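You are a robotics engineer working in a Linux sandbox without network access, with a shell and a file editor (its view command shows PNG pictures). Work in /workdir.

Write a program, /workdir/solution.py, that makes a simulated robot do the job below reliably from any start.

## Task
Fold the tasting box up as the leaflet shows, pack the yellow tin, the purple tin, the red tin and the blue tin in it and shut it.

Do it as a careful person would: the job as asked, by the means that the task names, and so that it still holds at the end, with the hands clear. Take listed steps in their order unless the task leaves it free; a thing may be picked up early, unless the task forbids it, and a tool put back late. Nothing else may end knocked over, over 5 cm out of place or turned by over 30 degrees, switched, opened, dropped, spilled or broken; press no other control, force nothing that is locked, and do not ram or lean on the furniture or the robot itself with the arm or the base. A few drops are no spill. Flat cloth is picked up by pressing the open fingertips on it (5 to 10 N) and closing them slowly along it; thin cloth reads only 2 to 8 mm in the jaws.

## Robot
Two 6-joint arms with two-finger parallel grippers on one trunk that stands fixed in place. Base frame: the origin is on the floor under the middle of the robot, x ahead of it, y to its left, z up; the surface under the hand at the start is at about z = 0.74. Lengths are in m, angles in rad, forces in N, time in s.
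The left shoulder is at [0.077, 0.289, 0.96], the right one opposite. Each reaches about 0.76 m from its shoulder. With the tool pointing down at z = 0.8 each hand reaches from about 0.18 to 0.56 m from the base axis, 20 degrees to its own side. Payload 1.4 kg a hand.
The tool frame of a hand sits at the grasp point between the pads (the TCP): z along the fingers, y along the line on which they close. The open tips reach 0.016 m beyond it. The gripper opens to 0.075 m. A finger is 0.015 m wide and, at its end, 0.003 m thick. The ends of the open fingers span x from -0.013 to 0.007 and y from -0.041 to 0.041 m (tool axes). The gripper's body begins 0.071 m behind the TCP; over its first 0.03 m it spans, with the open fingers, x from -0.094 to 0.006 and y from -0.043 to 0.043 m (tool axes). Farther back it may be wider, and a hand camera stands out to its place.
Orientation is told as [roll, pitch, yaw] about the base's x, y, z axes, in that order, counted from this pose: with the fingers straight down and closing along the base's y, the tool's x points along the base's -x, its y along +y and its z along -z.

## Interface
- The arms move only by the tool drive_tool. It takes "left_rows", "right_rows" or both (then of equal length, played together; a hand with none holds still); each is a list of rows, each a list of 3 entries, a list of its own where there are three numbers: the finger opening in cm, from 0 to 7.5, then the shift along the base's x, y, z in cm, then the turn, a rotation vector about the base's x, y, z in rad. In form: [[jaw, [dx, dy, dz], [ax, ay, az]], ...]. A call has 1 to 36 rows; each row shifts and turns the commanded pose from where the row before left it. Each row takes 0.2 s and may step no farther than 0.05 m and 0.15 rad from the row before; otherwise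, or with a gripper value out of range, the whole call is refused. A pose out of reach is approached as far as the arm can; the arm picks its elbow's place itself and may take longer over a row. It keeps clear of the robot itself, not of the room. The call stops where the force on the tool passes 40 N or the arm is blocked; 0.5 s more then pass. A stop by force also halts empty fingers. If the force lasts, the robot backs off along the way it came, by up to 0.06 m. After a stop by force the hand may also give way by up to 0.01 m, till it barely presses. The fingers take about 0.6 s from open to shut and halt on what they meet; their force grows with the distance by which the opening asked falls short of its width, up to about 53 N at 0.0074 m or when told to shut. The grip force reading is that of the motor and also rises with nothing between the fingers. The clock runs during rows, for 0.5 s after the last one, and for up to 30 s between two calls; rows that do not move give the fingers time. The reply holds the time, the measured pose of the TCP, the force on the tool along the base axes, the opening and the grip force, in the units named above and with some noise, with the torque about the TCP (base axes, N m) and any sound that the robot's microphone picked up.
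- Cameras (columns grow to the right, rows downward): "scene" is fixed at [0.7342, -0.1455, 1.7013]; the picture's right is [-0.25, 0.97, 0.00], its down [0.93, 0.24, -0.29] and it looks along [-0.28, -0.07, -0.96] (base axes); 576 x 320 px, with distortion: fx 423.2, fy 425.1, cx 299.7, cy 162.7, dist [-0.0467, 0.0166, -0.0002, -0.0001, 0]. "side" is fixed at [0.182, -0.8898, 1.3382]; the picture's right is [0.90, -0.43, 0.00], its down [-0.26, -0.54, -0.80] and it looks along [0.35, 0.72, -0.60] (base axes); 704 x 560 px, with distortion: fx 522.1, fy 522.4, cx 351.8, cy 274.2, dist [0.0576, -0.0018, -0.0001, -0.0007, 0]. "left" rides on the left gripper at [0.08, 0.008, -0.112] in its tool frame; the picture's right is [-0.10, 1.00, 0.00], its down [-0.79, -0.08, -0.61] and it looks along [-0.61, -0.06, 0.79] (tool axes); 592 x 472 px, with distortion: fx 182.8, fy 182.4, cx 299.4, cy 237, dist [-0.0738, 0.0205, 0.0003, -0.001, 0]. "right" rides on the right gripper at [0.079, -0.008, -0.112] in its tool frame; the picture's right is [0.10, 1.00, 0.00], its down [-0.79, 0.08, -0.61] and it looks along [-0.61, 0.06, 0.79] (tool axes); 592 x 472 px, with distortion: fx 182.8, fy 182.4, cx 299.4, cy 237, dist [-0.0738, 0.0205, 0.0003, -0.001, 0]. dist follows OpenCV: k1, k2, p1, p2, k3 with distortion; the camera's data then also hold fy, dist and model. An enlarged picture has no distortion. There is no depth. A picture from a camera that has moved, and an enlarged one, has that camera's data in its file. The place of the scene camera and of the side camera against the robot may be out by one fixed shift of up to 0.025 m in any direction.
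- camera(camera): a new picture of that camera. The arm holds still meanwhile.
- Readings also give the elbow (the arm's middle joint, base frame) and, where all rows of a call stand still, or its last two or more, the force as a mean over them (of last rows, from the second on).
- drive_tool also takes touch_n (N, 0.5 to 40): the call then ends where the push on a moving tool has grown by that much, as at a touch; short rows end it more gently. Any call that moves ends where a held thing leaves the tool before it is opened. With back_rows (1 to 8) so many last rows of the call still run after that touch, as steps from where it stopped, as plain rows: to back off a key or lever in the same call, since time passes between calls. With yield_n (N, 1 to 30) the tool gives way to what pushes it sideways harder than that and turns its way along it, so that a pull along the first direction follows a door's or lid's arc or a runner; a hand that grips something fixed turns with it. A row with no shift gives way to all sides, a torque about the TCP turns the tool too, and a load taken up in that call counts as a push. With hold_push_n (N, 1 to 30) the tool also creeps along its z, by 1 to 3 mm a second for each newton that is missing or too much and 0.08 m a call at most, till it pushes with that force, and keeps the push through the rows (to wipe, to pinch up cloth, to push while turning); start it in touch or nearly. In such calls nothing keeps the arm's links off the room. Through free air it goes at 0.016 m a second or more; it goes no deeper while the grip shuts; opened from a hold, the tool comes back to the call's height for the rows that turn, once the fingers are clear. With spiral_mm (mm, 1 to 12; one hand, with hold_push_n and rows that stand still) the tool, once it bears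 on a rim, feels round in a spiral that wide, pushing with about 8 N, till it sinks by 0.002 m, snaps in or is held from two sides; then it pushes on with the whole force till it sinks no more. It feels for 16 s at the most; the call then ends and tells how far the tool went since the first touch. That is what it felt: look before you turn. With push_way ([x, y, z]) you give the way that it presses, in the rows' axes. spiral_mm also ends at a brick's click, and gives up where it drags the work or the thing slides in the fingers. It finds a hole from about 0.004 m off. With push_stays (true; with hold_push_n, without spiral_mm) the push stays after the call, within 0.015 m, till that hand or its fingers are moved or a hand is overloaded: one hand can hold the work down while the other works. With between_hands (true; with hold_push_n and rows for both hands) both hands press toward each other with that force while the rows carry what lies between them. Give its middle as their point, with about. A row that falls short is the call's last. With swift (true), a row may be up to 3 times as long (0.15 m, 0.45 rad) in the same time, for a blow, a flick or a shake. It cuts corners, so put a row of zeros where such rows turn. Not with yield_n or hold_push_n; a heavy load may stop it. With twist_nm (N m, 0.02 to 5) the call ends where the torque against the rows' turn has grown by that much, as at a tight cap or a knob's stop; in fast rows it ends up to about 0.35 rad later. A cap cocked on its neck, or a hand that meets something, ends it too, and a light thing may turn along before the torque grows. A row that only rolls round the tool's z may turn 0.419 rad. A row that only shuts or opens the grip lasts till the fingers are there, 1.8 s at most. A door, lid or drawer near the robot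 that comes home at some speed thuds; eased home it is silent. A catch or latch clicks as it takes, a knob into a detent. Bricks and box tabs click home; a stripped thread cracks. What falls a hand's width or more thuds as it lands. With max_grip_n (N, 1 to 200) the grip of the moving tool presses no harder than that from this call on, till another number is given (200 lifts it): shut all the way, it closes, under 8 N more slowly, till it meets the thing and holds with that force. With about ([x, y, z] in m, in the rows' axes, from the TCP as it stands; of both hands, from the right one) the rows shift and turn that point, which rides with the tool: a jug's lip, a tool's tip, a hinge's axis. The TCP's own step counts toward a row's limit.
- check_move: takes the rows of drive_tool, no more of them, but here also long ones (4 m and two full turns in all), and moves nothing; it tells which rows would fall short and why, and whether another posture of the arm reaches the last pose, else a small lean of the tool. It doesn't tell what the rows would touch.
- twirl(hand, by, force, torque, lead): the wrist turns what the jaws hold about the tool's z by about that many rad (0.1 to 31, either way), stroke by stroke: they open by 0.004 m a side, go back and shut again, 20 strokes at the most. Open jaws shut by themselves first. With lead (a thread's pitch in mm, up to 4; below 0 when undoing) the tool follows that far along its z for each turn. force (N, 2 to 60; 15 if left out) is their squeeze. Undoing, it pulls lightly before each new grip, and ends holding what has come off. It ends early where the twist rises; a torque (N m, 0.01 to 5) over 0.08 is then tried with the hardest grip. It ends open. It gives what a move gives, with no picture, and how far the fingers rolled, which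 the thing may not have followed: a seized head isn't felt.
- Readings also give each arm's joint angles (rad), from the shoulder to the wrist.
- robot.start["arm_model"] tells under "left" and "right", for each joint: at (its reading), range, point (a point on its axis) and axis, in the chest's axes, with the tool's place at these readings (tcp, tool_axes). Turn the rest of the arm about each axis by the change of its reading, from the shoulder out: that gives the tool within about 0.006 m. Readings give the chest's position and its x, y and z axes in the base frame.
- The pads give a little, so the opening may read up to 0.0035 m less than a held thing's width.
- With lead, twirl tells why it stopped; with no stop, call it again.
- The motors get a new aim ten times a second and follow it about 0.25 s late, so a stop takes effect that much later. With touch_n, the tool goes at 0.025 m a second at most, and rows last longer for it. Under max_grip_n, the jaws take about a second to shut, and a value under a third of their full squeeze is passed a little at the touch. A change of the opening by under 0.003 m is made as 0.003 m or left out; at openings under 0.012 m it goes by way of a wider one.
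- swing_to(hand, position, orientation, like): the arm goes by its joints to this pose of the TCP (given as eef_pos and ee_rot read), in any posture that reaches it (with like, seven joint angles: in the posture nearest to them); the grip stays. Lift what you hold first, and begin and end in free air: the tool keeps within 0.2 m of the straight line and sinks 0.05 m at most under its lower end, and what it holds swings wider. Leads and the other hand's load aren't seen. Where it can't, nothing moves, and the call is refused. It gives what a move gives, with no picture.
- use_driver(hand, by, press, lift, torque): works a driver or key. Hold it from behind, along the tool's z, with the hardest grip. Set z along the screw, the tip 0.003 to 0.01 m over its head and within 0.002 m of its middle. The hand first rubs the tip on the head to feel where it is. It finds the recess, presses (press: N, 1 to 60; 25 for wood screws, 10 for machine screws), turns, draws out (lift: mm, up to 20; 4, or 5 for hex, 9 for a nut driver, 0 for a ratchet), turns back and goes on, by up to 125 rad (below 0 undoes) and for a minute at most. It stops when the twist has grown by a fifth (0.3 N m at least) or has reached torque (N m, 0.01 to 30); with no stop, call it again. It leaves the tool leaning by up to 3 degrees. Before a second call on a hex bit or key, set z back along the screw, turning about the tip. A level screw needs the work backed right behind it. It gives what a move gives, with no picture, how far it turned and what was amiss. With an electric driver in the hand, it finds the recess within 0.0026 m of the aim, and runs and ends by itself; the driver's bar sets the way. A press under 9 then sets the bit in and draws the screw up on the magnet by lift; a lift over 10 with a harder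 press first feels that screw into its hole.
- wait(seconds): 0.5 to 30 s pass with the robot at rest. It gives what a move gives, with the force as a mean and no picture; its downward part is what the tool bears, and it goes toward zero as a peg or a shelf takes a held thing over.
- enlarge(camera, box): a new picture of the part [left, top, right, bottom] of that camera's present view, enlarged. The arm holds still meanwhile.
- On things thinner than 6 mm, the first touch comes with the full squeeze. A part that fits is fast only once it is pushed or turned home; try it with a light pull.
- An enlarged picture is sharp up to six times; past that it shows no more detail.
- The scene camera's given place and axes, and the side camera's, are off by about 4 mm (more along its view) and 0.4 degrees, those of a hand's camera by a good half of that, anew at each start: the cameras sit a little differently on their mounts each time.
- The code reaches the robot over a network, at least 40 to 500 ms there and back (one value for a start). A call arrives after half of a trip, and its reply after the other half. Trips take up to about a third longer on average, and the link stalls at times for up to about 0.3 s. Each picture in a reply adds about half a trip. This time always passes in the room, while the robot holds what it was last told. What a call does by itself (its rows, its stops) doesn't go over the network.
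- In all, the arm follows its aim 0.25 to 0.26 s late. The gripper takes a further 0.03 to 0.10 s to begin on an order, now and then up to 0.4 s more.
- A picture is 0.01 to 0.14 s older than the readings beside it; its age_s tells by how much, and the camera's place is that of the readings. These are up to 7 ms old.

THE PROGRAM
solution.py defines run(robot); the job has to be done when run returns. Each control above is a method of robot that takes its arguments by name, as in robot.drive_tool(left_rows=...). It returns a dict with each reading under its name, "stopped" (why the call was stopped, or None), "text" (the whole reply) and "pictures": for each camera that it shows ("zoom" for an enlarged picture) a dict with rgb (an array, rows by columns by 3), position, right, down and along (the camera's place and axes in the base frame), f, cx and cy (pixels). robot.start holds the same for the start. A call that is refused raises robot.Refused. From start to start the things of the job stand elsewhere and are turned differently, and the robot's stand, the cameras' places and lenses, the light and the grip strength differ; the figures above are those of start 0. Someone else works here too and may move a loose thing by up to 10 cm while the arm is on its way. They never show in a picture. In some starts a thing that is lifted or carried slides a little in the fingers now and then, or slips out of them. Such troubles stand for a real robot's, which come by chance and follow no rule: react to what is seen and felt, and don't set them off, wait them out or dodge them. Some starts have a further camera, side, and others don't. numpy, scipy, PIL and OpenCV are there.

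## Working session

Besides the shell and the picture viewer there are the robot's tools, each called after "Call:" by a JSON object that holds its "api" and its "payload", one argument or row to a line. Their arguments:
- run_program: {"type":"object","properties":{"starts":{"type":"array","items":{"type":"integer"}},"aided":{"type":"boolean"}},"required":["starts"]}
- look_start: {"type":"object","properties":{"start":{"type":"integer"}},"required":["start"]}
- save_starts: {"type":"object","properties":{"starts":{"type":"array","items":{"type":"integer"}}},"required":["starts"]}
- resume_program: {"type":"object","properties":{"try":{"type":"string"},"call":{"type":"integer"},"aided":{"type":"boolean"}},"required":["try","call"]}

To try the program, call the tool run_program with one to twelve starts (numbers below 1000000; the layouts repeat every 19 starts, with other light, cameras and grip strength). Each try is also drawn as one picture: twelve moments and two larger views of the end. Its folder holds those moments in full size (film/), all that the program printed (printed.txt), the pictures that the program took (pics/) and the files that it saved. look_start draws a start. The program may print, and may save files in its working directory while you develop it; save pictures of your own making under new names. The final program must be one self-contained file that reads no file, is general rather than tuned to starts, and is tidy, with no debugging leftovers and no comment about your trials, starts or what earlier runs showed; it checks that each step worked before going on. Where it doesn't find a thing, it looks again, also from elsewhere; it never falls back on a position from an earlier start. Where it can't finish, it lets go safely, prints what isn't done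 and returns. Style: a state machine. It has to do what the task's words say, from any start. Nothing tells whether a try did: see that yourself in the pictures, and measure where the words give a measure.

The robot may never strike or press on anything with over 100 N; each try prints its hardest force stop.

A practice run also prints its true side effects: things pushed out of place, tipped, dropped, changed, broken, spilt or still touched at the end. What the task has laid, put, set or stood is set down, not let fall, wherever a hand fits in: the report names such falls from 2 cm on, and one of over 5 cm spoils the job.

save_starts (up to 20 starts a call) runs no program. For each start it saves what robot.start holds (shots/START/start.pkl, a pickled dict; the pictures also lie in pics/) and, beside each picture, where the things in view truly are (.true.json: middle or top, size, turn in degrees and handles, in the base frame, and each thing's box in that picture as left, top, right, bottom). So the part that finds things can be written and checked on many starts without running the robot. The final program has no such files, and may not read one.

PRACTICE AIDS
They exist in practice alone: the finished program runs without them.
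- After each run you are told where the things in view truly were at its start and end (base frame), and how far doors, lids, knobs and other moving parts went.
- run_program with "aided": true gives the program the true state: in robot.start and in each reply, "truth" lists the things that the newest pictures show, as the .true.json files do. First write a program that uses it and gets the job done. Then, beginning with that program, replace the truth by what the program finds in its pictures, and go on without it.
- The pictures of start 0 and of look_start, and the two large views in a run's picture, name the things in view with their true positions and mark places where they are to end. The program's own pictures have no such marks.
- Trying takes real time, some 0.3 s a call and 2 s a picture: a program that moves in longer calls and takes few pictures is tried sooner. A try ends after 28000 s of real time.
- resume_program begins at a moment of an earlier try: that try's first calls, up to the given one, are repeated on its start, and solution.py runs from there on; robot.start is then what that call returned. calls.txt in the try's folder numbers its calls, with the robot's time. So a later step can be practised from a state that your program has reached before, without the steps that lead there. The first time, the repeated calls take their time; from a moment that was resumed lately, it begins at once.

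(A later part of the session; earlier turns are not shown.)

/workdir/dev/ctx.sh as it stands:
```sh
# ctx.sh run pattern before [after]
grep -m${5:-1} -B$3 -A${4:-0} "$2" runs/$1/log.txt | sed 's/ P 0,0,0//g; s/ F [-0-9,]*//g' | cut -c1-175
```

```bash
cd /workdir && ls runs | tail -20 && wc -l src/*.py dev/dbg.py && sh dev/ctx.sh 068_start1 "TROUBLE shut" 25
```

```text
063_start7
064_start1
064_start12
064_start16
064_start2
064_start3
064_start8
065_start0
066_start1
066_start14
066_start16
066_start17
066_start2
066_start3
066_start5
066_start6
066_start8
066_start9
067_start1
068_start1
   426 src/a_arm.py
   137 src/b_model.py
   446 src/d_see.py
    60 src/e_room.py
   178 src/f_poses.py
   327 src/g_hands.py
   408 src/h_folds.py
   228 src/i_job.py
   137 dev/dbg.py
  2347 total
== shut t698.0 cpu 17
== raise_back t698.0
 703 raise_back R g0.0/43 at -164,-5,46 off -9,-5,36
 704 land<raise_back R g0.0/43 at -161,-7,45 P 0,0,-2 off -13,-7,45
 706 raise_back L g26.6/16 at 86,2,29 P -4,0,-25 off 12,2,-10 R g0.0/43 at -121,2,3 P 2,-0,-1 off 1,2,2
 708 raise_back L g26.6/16 at 86,2,29 P -6,0,-25 off 13,3,-10 R g0.0/43 at -111,2,17 P 2,-0,1 off 6,2,4
 709 raise_back L g26.6/16 at 86,2,29 P -7,0,-25 off 13,3,-10 R g0.0/43 at -103,2,30 P 4,-0,1 off 6,2,3
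 711 raise_back L g26.6/17 at 86,2,29 P -8,0,-25 off 13,3,-9 R g0.0/43 at -93,3,36 P 6,-0,0 off 4,3,-1
 712 raise_back L g26.6/16 at 86,2,29 P -10,0,-25 off 13,3,-9 R g0.0/43 at -78,4,42 P 7,-0,0 off 7,4,3
 716 raise_back L g26.6/16 at 86,2,29 P -10,0,-25 off 13,3,-9 R g0.0/43 at -78,4,42 P 7,-0,0 off 7,4,3
 718 raise_back L g26.6/17 at 86,2,29 P -5,0,-25 off 13,3,-10 R g0.0/43 at -96,1,35 P 2,-0,0 off 4,1,-2
 719 raise_back L g26.6/17 at 86,3,29 P -3,0,-25 off 13,3,-10 R g0.0/43 at -118,-1,31 off 2,-1,1
 720 raise_back R g0.0/44 at -159,-0,43 off 1,-0,-2
== bring_lid_over t719.9
 721 bring_lid_over R g70.2/0 at -146,-2,77 off 2,-2,1
 724 bring_lid_over L g26.6/17 at 86,2,29 P -4,0,-25 off 12,3,-10 R g70.2/0 at -98,2,68 P 0,-0,0 off 0,2,4
 724 bring_lid_over L g26.6/17 at 86,2,29 P -5,0,-25 off 12,3,-10 R g70.2/0 at -90,3,69 P 2,-0,0 off 2,3,1
 726 bring_lid_over L g26.6/16 at 85,2,29 P -7,0,-25 off 12,2,-10 R g70.2/0 at -78,3,74 P 4,-0,0 off 5,3,3
 727 bring_lid_over L g26.6/17 at 86,2,29 P -9,0,-25 off 12,2,-10 R g70.2/0 at -60,2,79 P 6,-0,-0 off 9,2,9
 728 bring_lid_over L g26.6/16 at 86,3,29 P -10,0,-25 off 12,3,-10 R g69.8/0 at -46,3,78 P 7,-0,-1 off 14,3,12
 730 bring_lid_over L g26.6/17 at 86,3,29 P -10,0,-25 off 12,3,-10 R g69.8/0 at -48,5,82 P 7,-0,-2 off 6,5,22
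 732 bring_lid_over L g26.6/17 at 85,2,29 P -2,0,-25 off 12,2,-10 R g70.2/1 at -50,3,81 P 2,-0,-2 off 8,3,21
== tuck_in t731.7
 735 tuck_in L g59.8/0 at 133,3,99 off -0,3,-7
  look64 l q0.84 0.389 0.100 83 err 9 -5 -1 l=67~2/36 rbe=84~0/89 lbe=84~0/89 lw=86~1/81
TROUBLE shut t735 ['shut', 'tuck_in', 'see']: the box has moved
```

```bash
cd /workdir && cat src/h_folds.py
```

```text
# ---------------------------------------------------------------- folding

class Folder(Hands):
    """The strokes that fold the box. A crease keeps about two thirds of its bend, so each is bent far past its place."""

    def meet_edge(self, crease, inside, gap):
        """Sets the right hand down astride a flat flap and closes it till the outer pad is on the flap's edge."""
        arm, level = self.right, -np.arcsin(CARD / gap) - 1 * DEG
        arm.to(crease.pose(inside, 0.011, level, gap), jaw=gap, speed=0.07).go(max_grip_n=FULL_GRIP)
        miss = inside - crease.read(arm.now, gap)[0]
        self.land(arm, crease.pose(inside + miss / 2, CARD - MM, level, gap), 24, crease.finger(gap, 0.55))
        inside, height, _ = crease.read(arm.now, gap)
        crease.place = crease.place + (height - CARD) * Z
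        for gap in np.arange(min(gap - 4 * MM, crease.length + inside + MM), crease.length - 12 * MM, -3.5 * MM):
            arm.to(crease.pose(inside, CARD - MM / 2, level, gap), jaw=gap, point=crease.finger(gap, 0.6), rows=2).go()
            if arm.grip > 3:
                return True
        return False

    def roll_edge(self, crease, roll, grip):
        """Rolls the hand about its inner fingertip, which may slide as far as the crease, so that the edge comes up."""
        arm, gap = self.right, self.right.gap
        inside = crease.read(arm.now, gap)[0]
        for angle in np.arange(LEVEL, roll, 1.2 * DEG)[1:]:
            pose = crease.pose(inside - 0.004 * angle, CARD, angle, gap - 0.028 * angle * abs(angle))
            if angle < 20 * DEG or arm.margin(pose) > 0.04:
                arm.to(pose, jaw=crease.length - 3.5 * MM, push=-26 * Z, point=crease.finger(gap, min(1, 0.8 + 5 * angle)))
        arm.stay(1.6).go(max_grip_n=grip)

    def lift_flap(self, name, least):
        """Lifts a flap off the table till it rests at so many degrees: one fingertip pins the card, the other takes the edge."""
        arm = self.right
        for grip in (12, 15, 10, 18, 12, None):
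            self.travel(arm, arm.eased(Crease(self.box, name).pose(0.02, 0.07, LEVEL, OPEN)), OPEN).go(max_grip_n=FULL_GRIP)
            self.see(arm)
            if self.fold(name) > least:
                return
            if grip:
                crease = Crease(self.box, name)
                start = OPEN - crease.length - 6 * MM if crease.length > 0.045 else 19 * MM
                if self.meet_edge(crease, start, min(OPEN, crease.length + start + 9 * MM)):
                    self.roll_edge(crease, (33 if name.endswith("side") else 38) * DEG, grip)
                inside, _, rolled = crease.read(arm.now, arm.gap)
                arm.to(crease.pose(inside + 4 * MM, CARD + 2 * MM, rolled, OPEN), jaw=OPEN, push=0, rows=3)
                arm.to(arm.eased(crease.pose(start, 0.06, LEVEL, OPEN))).go(max_grip_n=FULL_GRIP)
                self.expect(8, {name: 13})
                self.eyes.belief.moved()
        raise Trouble("the %s stays flat" % name)

    def push_over(self, name, top):
        """A fingertip of the right hand gets under a side and pushes it up and over, while the left holds the base."""
        arm, holder, crease, rest = self.right, self.left, Crease(self.box, name), self.box.folds[name]
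        point, hold, radius = crease.finger(PUSHING_GAP, -1), holder.push, crease.length - 16 * MM

        def step(place, inward, downward, rows=1):
            arm.to(crease.pushing(*place), push=-inward * crease.out - downward * Z, point=point, rows=rows, speed=np.inf)
            holder.to(push=hold + 0.5 * inward * crease.out, rows=rows)

        edge = crease.face(crease.length, rest)[0]
        if rest < 40 * DEG:
            arm.to(crease.pushing(edge - 9 * MM, 0.05)).to(crease.pushing(edge - 9 * MM, 0.01), speed=0.08).go(max_grip_n=FULL_GRIP)
            self.land(arm, crease.pushing(edge - 9 * MM, -2 * MM), 3, point)
            if crease.reached(arm.now)[1] > 0.012:
                raise Trouble("the finger landed on the %s" % name)
            if self.table.margin(arm.aim.p + arm.aim.R @ point) > 0.005:
                crease.place = crease.place + (crease.reached(arm.now)[1] - MM) * Z
            step((edge, 2 * MM), 2, 0, 3)
            depth = crease.face(crease.length, rest)[1] - 2 * MM
            for angle in np.linspace(rest, np.arcsin(min(1, (radius + depth) / crease.length)), 9)[1:]:
                step(crease.face(crease.length, angle) - [0, depth], 4.5, 0)
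        else:
            outside = min(edge, 0) - 12 * MM
            arm.to(crease.pushing(outside, radius + 0.04)).to(crease.pushing(outside, radius), speed=0.08).go(max_grip_n=FULL_GRIP)
        inward = 0.65 * crease_moment(90 * DEG) / radius
        step((-2 * MM, radius), inward, 4, 6)
        arm.go()
        if crease.reached(arm.now)[0] > 0.028:
            raise Trouble("the finger passed over the %s" % name)
        inward -= 0.13 / MM * max(0, crease.reached(arm.now)[0] + 2 * MM)
        for _ in range(6):
            step((12 * MM, radius - MM), inward, 2, 4)
            arm.go()
            got = crease.reached(arm.now)
            if got[0] > 7 * MM:
                break
            inward += 1.2
        inward += 0.13 / MM * (12 * MM - got[0])
        radius = np.hypot(*got)
        first = np.arctan2(got[1], -got[0]) + CARD / 2 / radius
        for angle in np.linspace(first, top, 10)[1:]:
            place, across = crease.face(radius, angle), np.interp(angle, [first, top], [inward, 4])
            downward = np.clip((crease_moment(angle) - across * place[1]) / max(place[0], MM), 2, 18)
            step(place, across, downward)
        arm.go()
        for _ in range(2):
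            got = crease.reached(arm.now)
            place = (got[0], got[0] * np.tan(np.pi - top) - CARD / 2 / np.cos(top))
            downward = np.clip(downward + 1.0 / MM * (got[1] - place[1]), 4, 26)
            step(place, across, downward, 2)
            step(place, across, downward, 9)
            arm.go()
        for share in np.linspace(1, 0, 9)[1:]:
            step(crease.face(radius, 90 * DEG + share * (top - 90 * DEG)), share * across, share * downward)
        arm.by(0.008 * crease.out).by(0.05 * Z).go()

    def raise_side(self, name, top):
        self.travel(self.right, Crease(self.box, name).pushing(-0.037, 0.075), PUSHING_GAP).go(max_grip_n=FULL_GRIP)
        self.hold_down(self.left, name, 28)
        self.see(self.right)
        self.push_over(name, top * DEG)
        self.eyes.belief.moved()
        self.expect(10, {name: 91})
        self.expect(12, {name.replace("side", end): -30 for end in ("front ear", "back ear")})
        self.right.swing(Pose.of_tip(self.box.at(-60, 0, 105), self.right.aim.R))
        self.lift_off(self.left)
        self.see(self.right)

    def swing_flap(self, arm, holds, top, rest, grip):
        """Pinches a flap, bends it to top, holds it there and lets it go at rest; holds gives the pose for an angle."""
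        first, hold = holds
        if not 0.0012 < arm.to(hold(first), jaw=0.012, rows=5).clamp(grip) < 0.012:
            raise Trouble("the %s hand missed the flap" % arm.name)
        for angle in np.linspace(first, top, int((top - first) / (7 * DEG)) + 2)[1:]:
            arm.to(hold(angle), spin=np.inf)
        arm.stay(4).go()
        for angle in np.linspace(top, rest, 7)[1:]:
            arm.to(hold(angle), spin=0.7)
        arm.stay(0.4, jaw=0.03)

    def fold_ear(self, arm, name, top):
        side, rest = PANEL[name].parent, self.box.folds[name]

        def hold(angle, flip, lean):
            return flap_hold(self.box.folded({side: min(86 * DEG, self.box.folds[side] + 3 * DEG)}), name, angle, flip, lean)

        def merit(way):
            poses = [hold(angle, *way[1:]) for angle in np.linspace(way[0], top, 6)]
            gap = self.box.folded({side: 86 * DEG}).gap(arm.balls(poses[-1], CARD), [side])
            return min(1, self.room(arm, [poses[0].back(0.025)] + poses, 0.02), 1 + gap / 0.004) - (way[0] - rest) / 2

        first, flip, lean = max(((rest + ahead * DEG, flip, lean * DEG) for ahead in (0, 15, 30, 40, 50, 58) for lean in (0, 12, -12, 24)
                                 for flip in (1, -1)), key=merit)

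        def start():
            return Pose.of_tip(flap_hold(self.box, name, self.box.folds[name], flip, lean).tip, hold(first, flip, lean).R)

        self.travel(arm, arm.eased(start().back(0.045)), 0.04 + 0.03 * np.sin(first - rest)).go(max_grip_n=FULL_GRIP)
        self.see(arm)
        arm.to(arm.eased(start().back(0.04))).to(start(), speed=0.06).go()
        self.swing_flap(arm, (first, lambda angle: hold(angle, flip, lean)), top, 88 * DEG, 25)
        arm.to(arm.eased(arm.aim.back(0.025))).rise(0.03).go(max_grip_n=FULL_GRIP)
        self.expect(10, {name: 86})
        self.expect(4, {side: None})
        self.see(self.body.other(arm))

    def roll_front(self):
        """The left hand gets under the inner wall, rolls the front wall up and over, and draws the inner wall in."""
        left = self.left
        self.travel(left, astride(self.box, (190, 60), 38, 0), 0).go(max_grip_n=FULL_GRIP)
        self.see(left)
        box = self.box
        left.to(astride(box, (200, 12), 36, 0), speed=0.08).go()
        self.land(left, astride(box, (198, 1), 36, 0), 2)
        left.to(astride(box, (180, 2), 36, 0), push=-Z - 2 * box.u, speed=0.04)
        for inner, lean, gap, inward, upward in [
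                ((166, 14), 40, 0, 3.5, 0.5), ((150, 36), 48, 0, 3.5, 0.6), ((128, 62), 55, 25, 3.3, 0.5), ((101, 80), 55, 50, 2.8, -0.8),
                ((66, 87), 55, 50, 2, -0.5), ((43, 68), 42, 56, 3, -3), ((39, 53), 24, 52, 3, -5), ((42, 38), 8, 47, 2, -6),
                ((52, 23), 0, 36, 0, -6)]:
            left.to(astride(box, inner, lean, gap), jaw=gap * MM, push=upward * Z - inward * box.u, speed=0.04, spin=0.35)
        left.stay(0.6).go()
        for inner, lean, gap, upward in [((59, 19), 0, 26, -3), ((62, 18), 0, 21, 0), ((66, 18), -1, 17, 2)]:
            left.to(astride(box, inner, lean, gap), jaw=gap * MM, push=upward * Z, rows=5).go()
        return self.seat_tabs()

    def seat_tabs(self):
        """Pinches the inner wall home; then the inner finger alone bears out and down on it till the tabs sink in their slots."""
        left, right, box = self.left, self.right, self.box
        for grip in (12, 22, 30, 40):
            if left.gap > 0.0115:
                left.to(astride(box, (72, 18), 0, 10), jaw=0, push=0, rows=8).go(max_grip_n=grip)
        home, clicks, hold = 0.0065 < left.gap < 0.0125, self.body.clicks, right.push
        left.to(astride(box, (73, 14), -6, 22), jaw=0.022, point=np.array([0, -0.011, TIP]), rows=4).go(max_grip_n=FULL_GRIP)
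        for outward in (8, 13, 17, 20, 22, 10, 0) if home else ():
            if outward == 0 or self.body.clicks < clicks + 2:
                left.to(push=outward * (box.u - 0.45 * Z), rows=8)
                right.to(push=hold - 0.6 * outward * box.u, rows=8).go()
        left.to(astride(box, (66, 20), 0, 26)).to(left.aim.back(0.05)).go()
        return home

    def press_wall_top(self, along):
        """Presses the inner wall down with the shut fingertips, so far (mm) along the wall from its middle."""
        left, shift = self.left, along * MM * self.box.v
        left.to(astride(self.box, (75, 70), 0, 0).shifted(shift), jaw=0, rows=5)
        left.to(astride(self.box, (75, 60), 0, 0).shifted(shift), speed=0.05).go(max_grip_n=FULL_GRIP)
        self.land(left, astride(self.box, (75, 54), 0, 0).shifted(shift), 4)
        left.to(push=-12 * Z, rows=4).to(push=-23 * Z, rows=6).stay(0.6).go()
        left.to(push=0).to(left.aim.back(0.02)).go()

    def hold_front(self):
        """The left hand pinches the front wall and holds the box down by it."""
        left = self.left
        if left.grip > 15 and 0.005 < left.gap < 0.014:
            return
        self.travel(left, astride(self.box, (63, 78), 0, 30), 0.03).go(max_grip_n=FULL_GRIP)
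        self.see(left)
        left.to(astride(self.box, (63, 70), 0, 30)).to(astride(self.box, (63, 39), 0, 30), speed=0.05)
        if not 0.005 < left.clamp(40) < 0.014:
            raise Trouble("the left hand missed the front wall")
        left.by((left.now.tip - left.aim.tip) * [1, 1, 0], push=-10 * Z).go()

    def watch_lid(self):
        self.travel(self.right, self.right.eased(fingertips(self.box, self.right, (-280, 0, 230), 25)), OPEN).go(max_grip_n=FULL_GRIP)
        self.see(self.right)

    def slide(self):
        """Moves the box by its front wall to where the lid can be reached all round."""
        left, berth = self.left, self.berths["lid"]
        for attempt in range(4):
            shift, yaw = self.box.distance(self.box.place(*berth))
            if shift < 0.012 + 0.003 * attempt and yaw < (4 + attempt) * DEG:
                return
            self.rest(self.right)
            self.hold_front()
            box, goal, grip = self.box, self.box.place(*berth), left.aim
            left.to(push=-Z)
            for each in (box.toward(goal, share) for share in np.arange(1, 7) / 6):
                pose = grip.turned((each.yaw - box.yaw) * Z, box.centre).shifted(each.centre - box.centre)
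                left.to(pose, push=1.2 * unit(goal.centre - box.centre) - Z, speed=0.05)
            self.eyes.belief.moved(0.008, 3 * DEG, berth)
            left.to(push=-Z, rows=3).go()
            left.by((left.now.tip - left.aim.tip) * [1, 1, 0], push=-10 * Z).go()
            self.watch_lid()
        raise Trouble("the box could not be brought within reach")

    def raise_lid(self):
        """The right hand gets under the tuck, lifts the lid and bends it and the back wall up."""
        right, box = self.right, self.box

        def under(angle, radius, lean):
            return fingertips(box, right, (-81.5 - radius * np.cos(angle * DEG), 0, 1.5 + radius * np.sin(angle * DEG)), lean)

        def on_lid(wall, lid, along, off=0):
            point = box.folded({"back wall": wall * DEG, "lid": lid * DEG}).point("lid", -131.5 - along, 0, -2 - off)
            return Pose.of_tip(point, leaning(box, right, 52))

        def push(wall, lid, along, rub=0.0):
            slope, force = (wall + lid) * DEG, crease_moment(wall * DEG) / (along * MM + 0.05 * np.cos(lid * DEG))
            return force * ((np.sin(slope) + rub * np.cos(slope)) * box.u + (np.cos(slope) - rub * np.sin(slope)) * Z)

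        self.travel(right, under(14, 270, 40), 0).to(under(2.5, 261, 42), speed=0.08).go(max_grip_n=FULL_GRIP)
        self.land(right, under(0, 260, 42), 2)
        right.to(under(0.2, 228, 45), push=box.u - Z, speed=0.04)
        for step in [(5, 4, 172), (12, 10, 172), (21, 17, 172), (30, 25, 172), (38, 32, 170), (35, 35, 110, 0.8), (33, 37, 55, 0.8)]:
            right.to(on_lid(*step[:3]), push=push(*step), speed=0.07)
        for step in [(50, 36, 55), (66, 37, 55), (81, 38, 55)]:
            right.to(on_lid(*step), push=push(*step), speed=0.05)
        right.stay(3).go()
        right.to(on_lid(62, 27, 55), push=push(25, 27, 55), speed=0.05).to(on_lid(44, 17, 55, 8), push=0, speed=0.05)
        right.to(right.aim.back(0.11)).to(right.eased(fingertips(box, right, (-300, 0, 150), 45))).go()
        self.expect(5, {"back wall": 20, "lid": 41, "tuck": None})
        self.watch_lid()

    def fold_wing(self, name):
        right, box, rest = self.right, self.box, self.box.folds[name]

        def reach(way):
            """How good a way is, and how far it bends the wing."""
            first, flip, lean = way
            last, least = rest, 1
            for angle in np.linspace(first, 157 * DEG, 16):
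                pose = flap_hold(box, name, angle, flip, lean)
                poses, jaw = ([pose, right.eased(pose.back(0.07))], 0.06) if angle == first else ([pose], 0.01)
                merit = min(self.room(right, poses, jaw), 1 + box.gap(right.balls(pose, CARD), ["lid"]) / 0.004)
                if merit < 0.1:
                    break
                last, least = angle, min(least, merit)
            return last + 0.4 * least - 0.5 * (first - rest) - 0.2 * abs(lean - 24 * DEG), last

        first, flip, lean = way = max(((rest + ahead * DEG, flip, lean * DEG) for ahead in (0, 15, 30) for lean in (0, 12, 24)
                                       for flip in (1, -1)), key=reach)
        top = reach(way)[1]
        if top < first + 20 * DEG:
            raise Trouble("the %s is out of reach" % name)

        def hold(angle):
            return flap_hold(self.box, name, angle, flip, lean)

        def start():
            return Pose.of_tip(hold(self.box.folds[name]).tip, hold(first).R)

        self.travel(right, right.eased(start().back(0.085)), 0.06).to(right.eased(start().back(0.045))).go(max_grip_n=FULL_GRIP)
        self.see(right)
        right.to(right.eased(start().back(0.04))).to(start(), speed=0.06).go()
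        rest = max(rest, 0.63 * (top - 12 * DEG))
        self.swing_flap(right, (first, hold), top, rest, FULL_GRIP)
        right.to(right.eased(right.aim.back(0.04))).to(right.eased(right.aim.back(0.05))).go()
        self.expect(5, {name: rest / DEG})
        self.expect(3, {"back wall": None, "lid": None})
        self.expect(12, {"tuck": 5})
        self.see(right)

    def press_front(self):
        """The left hand leans out of the lid's way and holds the box down, with the front wall's top wedged between its fingers."""
        left, gap = self.left, 24
        if left.push[2] < -20:
            return
        if left.grip > 15 and left.gap > 0.005:
            left.to(push=0).stay(0.4, jaw=0.03).by(0.03 * Z)
        else:
            self.travel(left, astride(self.box, (85, 85), 40, 30), 0.03).go(max_grip_n=FULL_GRIP)
            self.see(left)
        left.to(astride(self.box, (78, 66), 50, gap), jaw=gap * MM, rows=5).to(astride(self.box, (71, 57), 50, gap), speed=0.03)
        left.to(astride(self.box, (67.5, 48), 50, gap), speed=0.016).to(push=-25 * Z - 2 * self.box.u).go(max_grip_n=FULL_GRIP)
        if np.linalg.norm(left.now.tip - left.aim.tip) > 0.014:
            raise Trouble("the left hand missed the front wall")

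    def fold_tuck(self):
        right = self.right
        self.travel(right, right.eased(tuck_hold(self.box).back(0.06)), 0.06).go(max_grip_n=FULL_GRIP)
        self.see(right)
        box = self.box
        first = np.array([box.folds[name] for name in LID])
        top, rest = np.array([*(first[:2] - 11 * DEG), 104 * DEG]), np.array([*first[:2], 55 * DEG])
        right.to(right.eased(tuck_hold(box).back(0.04))).to(tuck_hold(box), speed=0.06)
        if not 0.0012 < right.clamp(40) < 0.012:
            raise Trouble("the right hand missed the tuck")
        for angles in np.linspace(first, top, 13)[1:]:
            right.to(tuck_hold(box.folded(dict(zip(LID, angles)))), spin=0.5)
        right.stay(1).go()
        for angles in np.linspace(top, rest, 7)[1:]:
            right.to(tuck_hold(box.folded(dict(zip(LID, angles)))), spin=0.5)
        right.stay(0.4, jaw=0.04).to(right.eased(right.aim.back(0.045))).rise(0.03).go(max_grip_n=FULL_GRIP)
        self.expect(6, {"tuck": 55})
        self.expect(4, {"back wall": None, "lid": None})
        self.watch_lid()

    def brace(self, inward, rows):
        """The left hand bears inward on the front wall's top, so that the box does not tip forward."""
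        self.left.to(push=-25 * Z - inward * self.box.u, rows=rows)

    def raise_back(self):
        """The shut right hand gets under the back wall and stands it up."""
        right, box = self.right, self.box

        def under(u, z):
            return fingertips(box, right, (u, 0, z), 58)

        self.travel(right, right.eased(under(-290, 120)), 0).to(under(-200, 38)).to(under(-155, 10), speed=0.06).go(max_grip_n=FULL_GRIP)
        self.land(right, under(-148, 0), 2)
        for u, z, forward, upward, rows in [(-122, 1, 1.5, -1, 4), (-117, 13, 2.5, 1, 5), (-109, 27, 4.2, 0.8, 5), (-97, 37, 5.5, 0.3, 5),
                                            (-85, 39, 7, 0, 5), (-85, 39, 7, 0, 15), (-100, 37, 2, 0, 4), (-120, 30, 0, 0, 3)]:
            right.to(under(u, z), push=forward * box.u + upward * Z, rows=rows)
            self.brace(3 + forward, rows)
            self.body.go()
            if (right.now.tip - right.aim.tip) @ box.u > 0.012:
                raise Trouble("the box gives way")
        right.to(under(-160, 45)).go()
        self.expect(4, {"back wall": 48, "lid": None})

    def bring_lid_over(self):
        """The lower finger of the right hand holds the back wall up while the upper one tips the lid over the box."""
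        right, box, gap = self.right, self.box, 0.07

        def behind(wall, lean):
            R = leaning(box, right, lean)
            return Pose.of_tip(box.folded({"back wall": wall * DEG}).point("back wall", -119.5, 0, 0) + R[:, 1] * gap / 2, R)

        right.to(behind(51, 77).back(0.05), jaw=gap).go(max_grip_n=FULL_GRIP)
        for wall, lean, forward, upward in [(51, 77, 0.5, 0), (62, 76, 2.2, 0), (74, 72, 4, 0), (86, 62, 6, -0.5), (90, 48, 7, -1),
                                            (90, 35, 7, -2)]:
            right.to(behind(wall, lean), push=forward * box.u + upward * Z, point=np.array([0, -gap / 2, TIP]), speed=0.03, spin=0.3)
            self.brace(3 + forward, len(right.steps))
            self.body.go()
        right.stay(0.4).to(behind(85, 37), push=1.5 * box.u - 2 * Z, point=np.array([0, 0.01, TIP]), rows=4)
        self.brace(1.5, 6)
        self.body.go()
        self.eyes.belief.moved()
        self.expect(2, {"back wall": 86, "tuck": None})
        self.expect(5, {"lid": 69})

    def tuck_in(self):
        """The left hand bends the tuck in past the front wall and presses the lid down."""
        left, right = self.left, self.right
        left.to(push=0).to(left.aim.back(0.05), speed=0.05).to(astride(self.box, (110, 125), 40, 60), jaw=0.06).go(max_grip_n=FULL_GRIP)
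        self.see(left)
        box = self.box
        opened = 180 - self.fold("back wall") - self.fold("lid")
        if not 12 < opened < 42:
            raise Trouble("the lid did not come over")
        pose, gap = corner_hold(box, opened * DEG, box.folds["tuck"])
        left.to(pose.back(0.03), jaw=gap).to(pose.back(0.006), speed=0.06).to(pose, speed=0.02).go()
        high = np.clip(opened, 22, 28)
        for lid, tuck, push in [(high, 70, 2), (high, 85, 3.5), (high, 100, 4.5), (high, 115, 5.5), (high - 5, 115, 5.5), (15, 112, 5.5),
                                (11, 106, 5)]:
            pose, gap = corner_hold(box, lid * DEG, tuck * DEG)
            left.to(pose, jaw=gap, push=-push * (box.u + np.tan(lid * DEG) * Z) - Z, rows=6)
            right.to(push=0.9 * push * box.u - 2 * Z, point=np.array([0, -0.01, TIP]), rows=6)
            self.body.go()
        u, _, z = (box.folded({"lid": 169 * DEG - box.folds["back wall"]}).point("lid", -258.5, 0, 0) - box.centre) @ box.frames()[None][0] / MM
        left.to(astride(box, (u, z), 25, 42), jaw=0.042, push=-box.u - 2 * Z, point=np.array([0, -0.02, TIP]), rows=5)
        right.to(push=box.u - 2 * Z, rows=5)
        left.to(astride(box, (u + 2, 53), -8, 42), push=-5 * Z, rows=10).to(push=-12 * Z).stay(3).go()
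        if (left.now.tip - left.aim.tip)[2] > 0.006:
            raise Trouble("the tuck did not go in")
        right.to(push=0).to(right.aim.back(0.04), speed=0.04).rise(0.06).go()
        left.to(push=0).to(left.aim.back(0.03), speed=0.04).rise(0.06).go()
```

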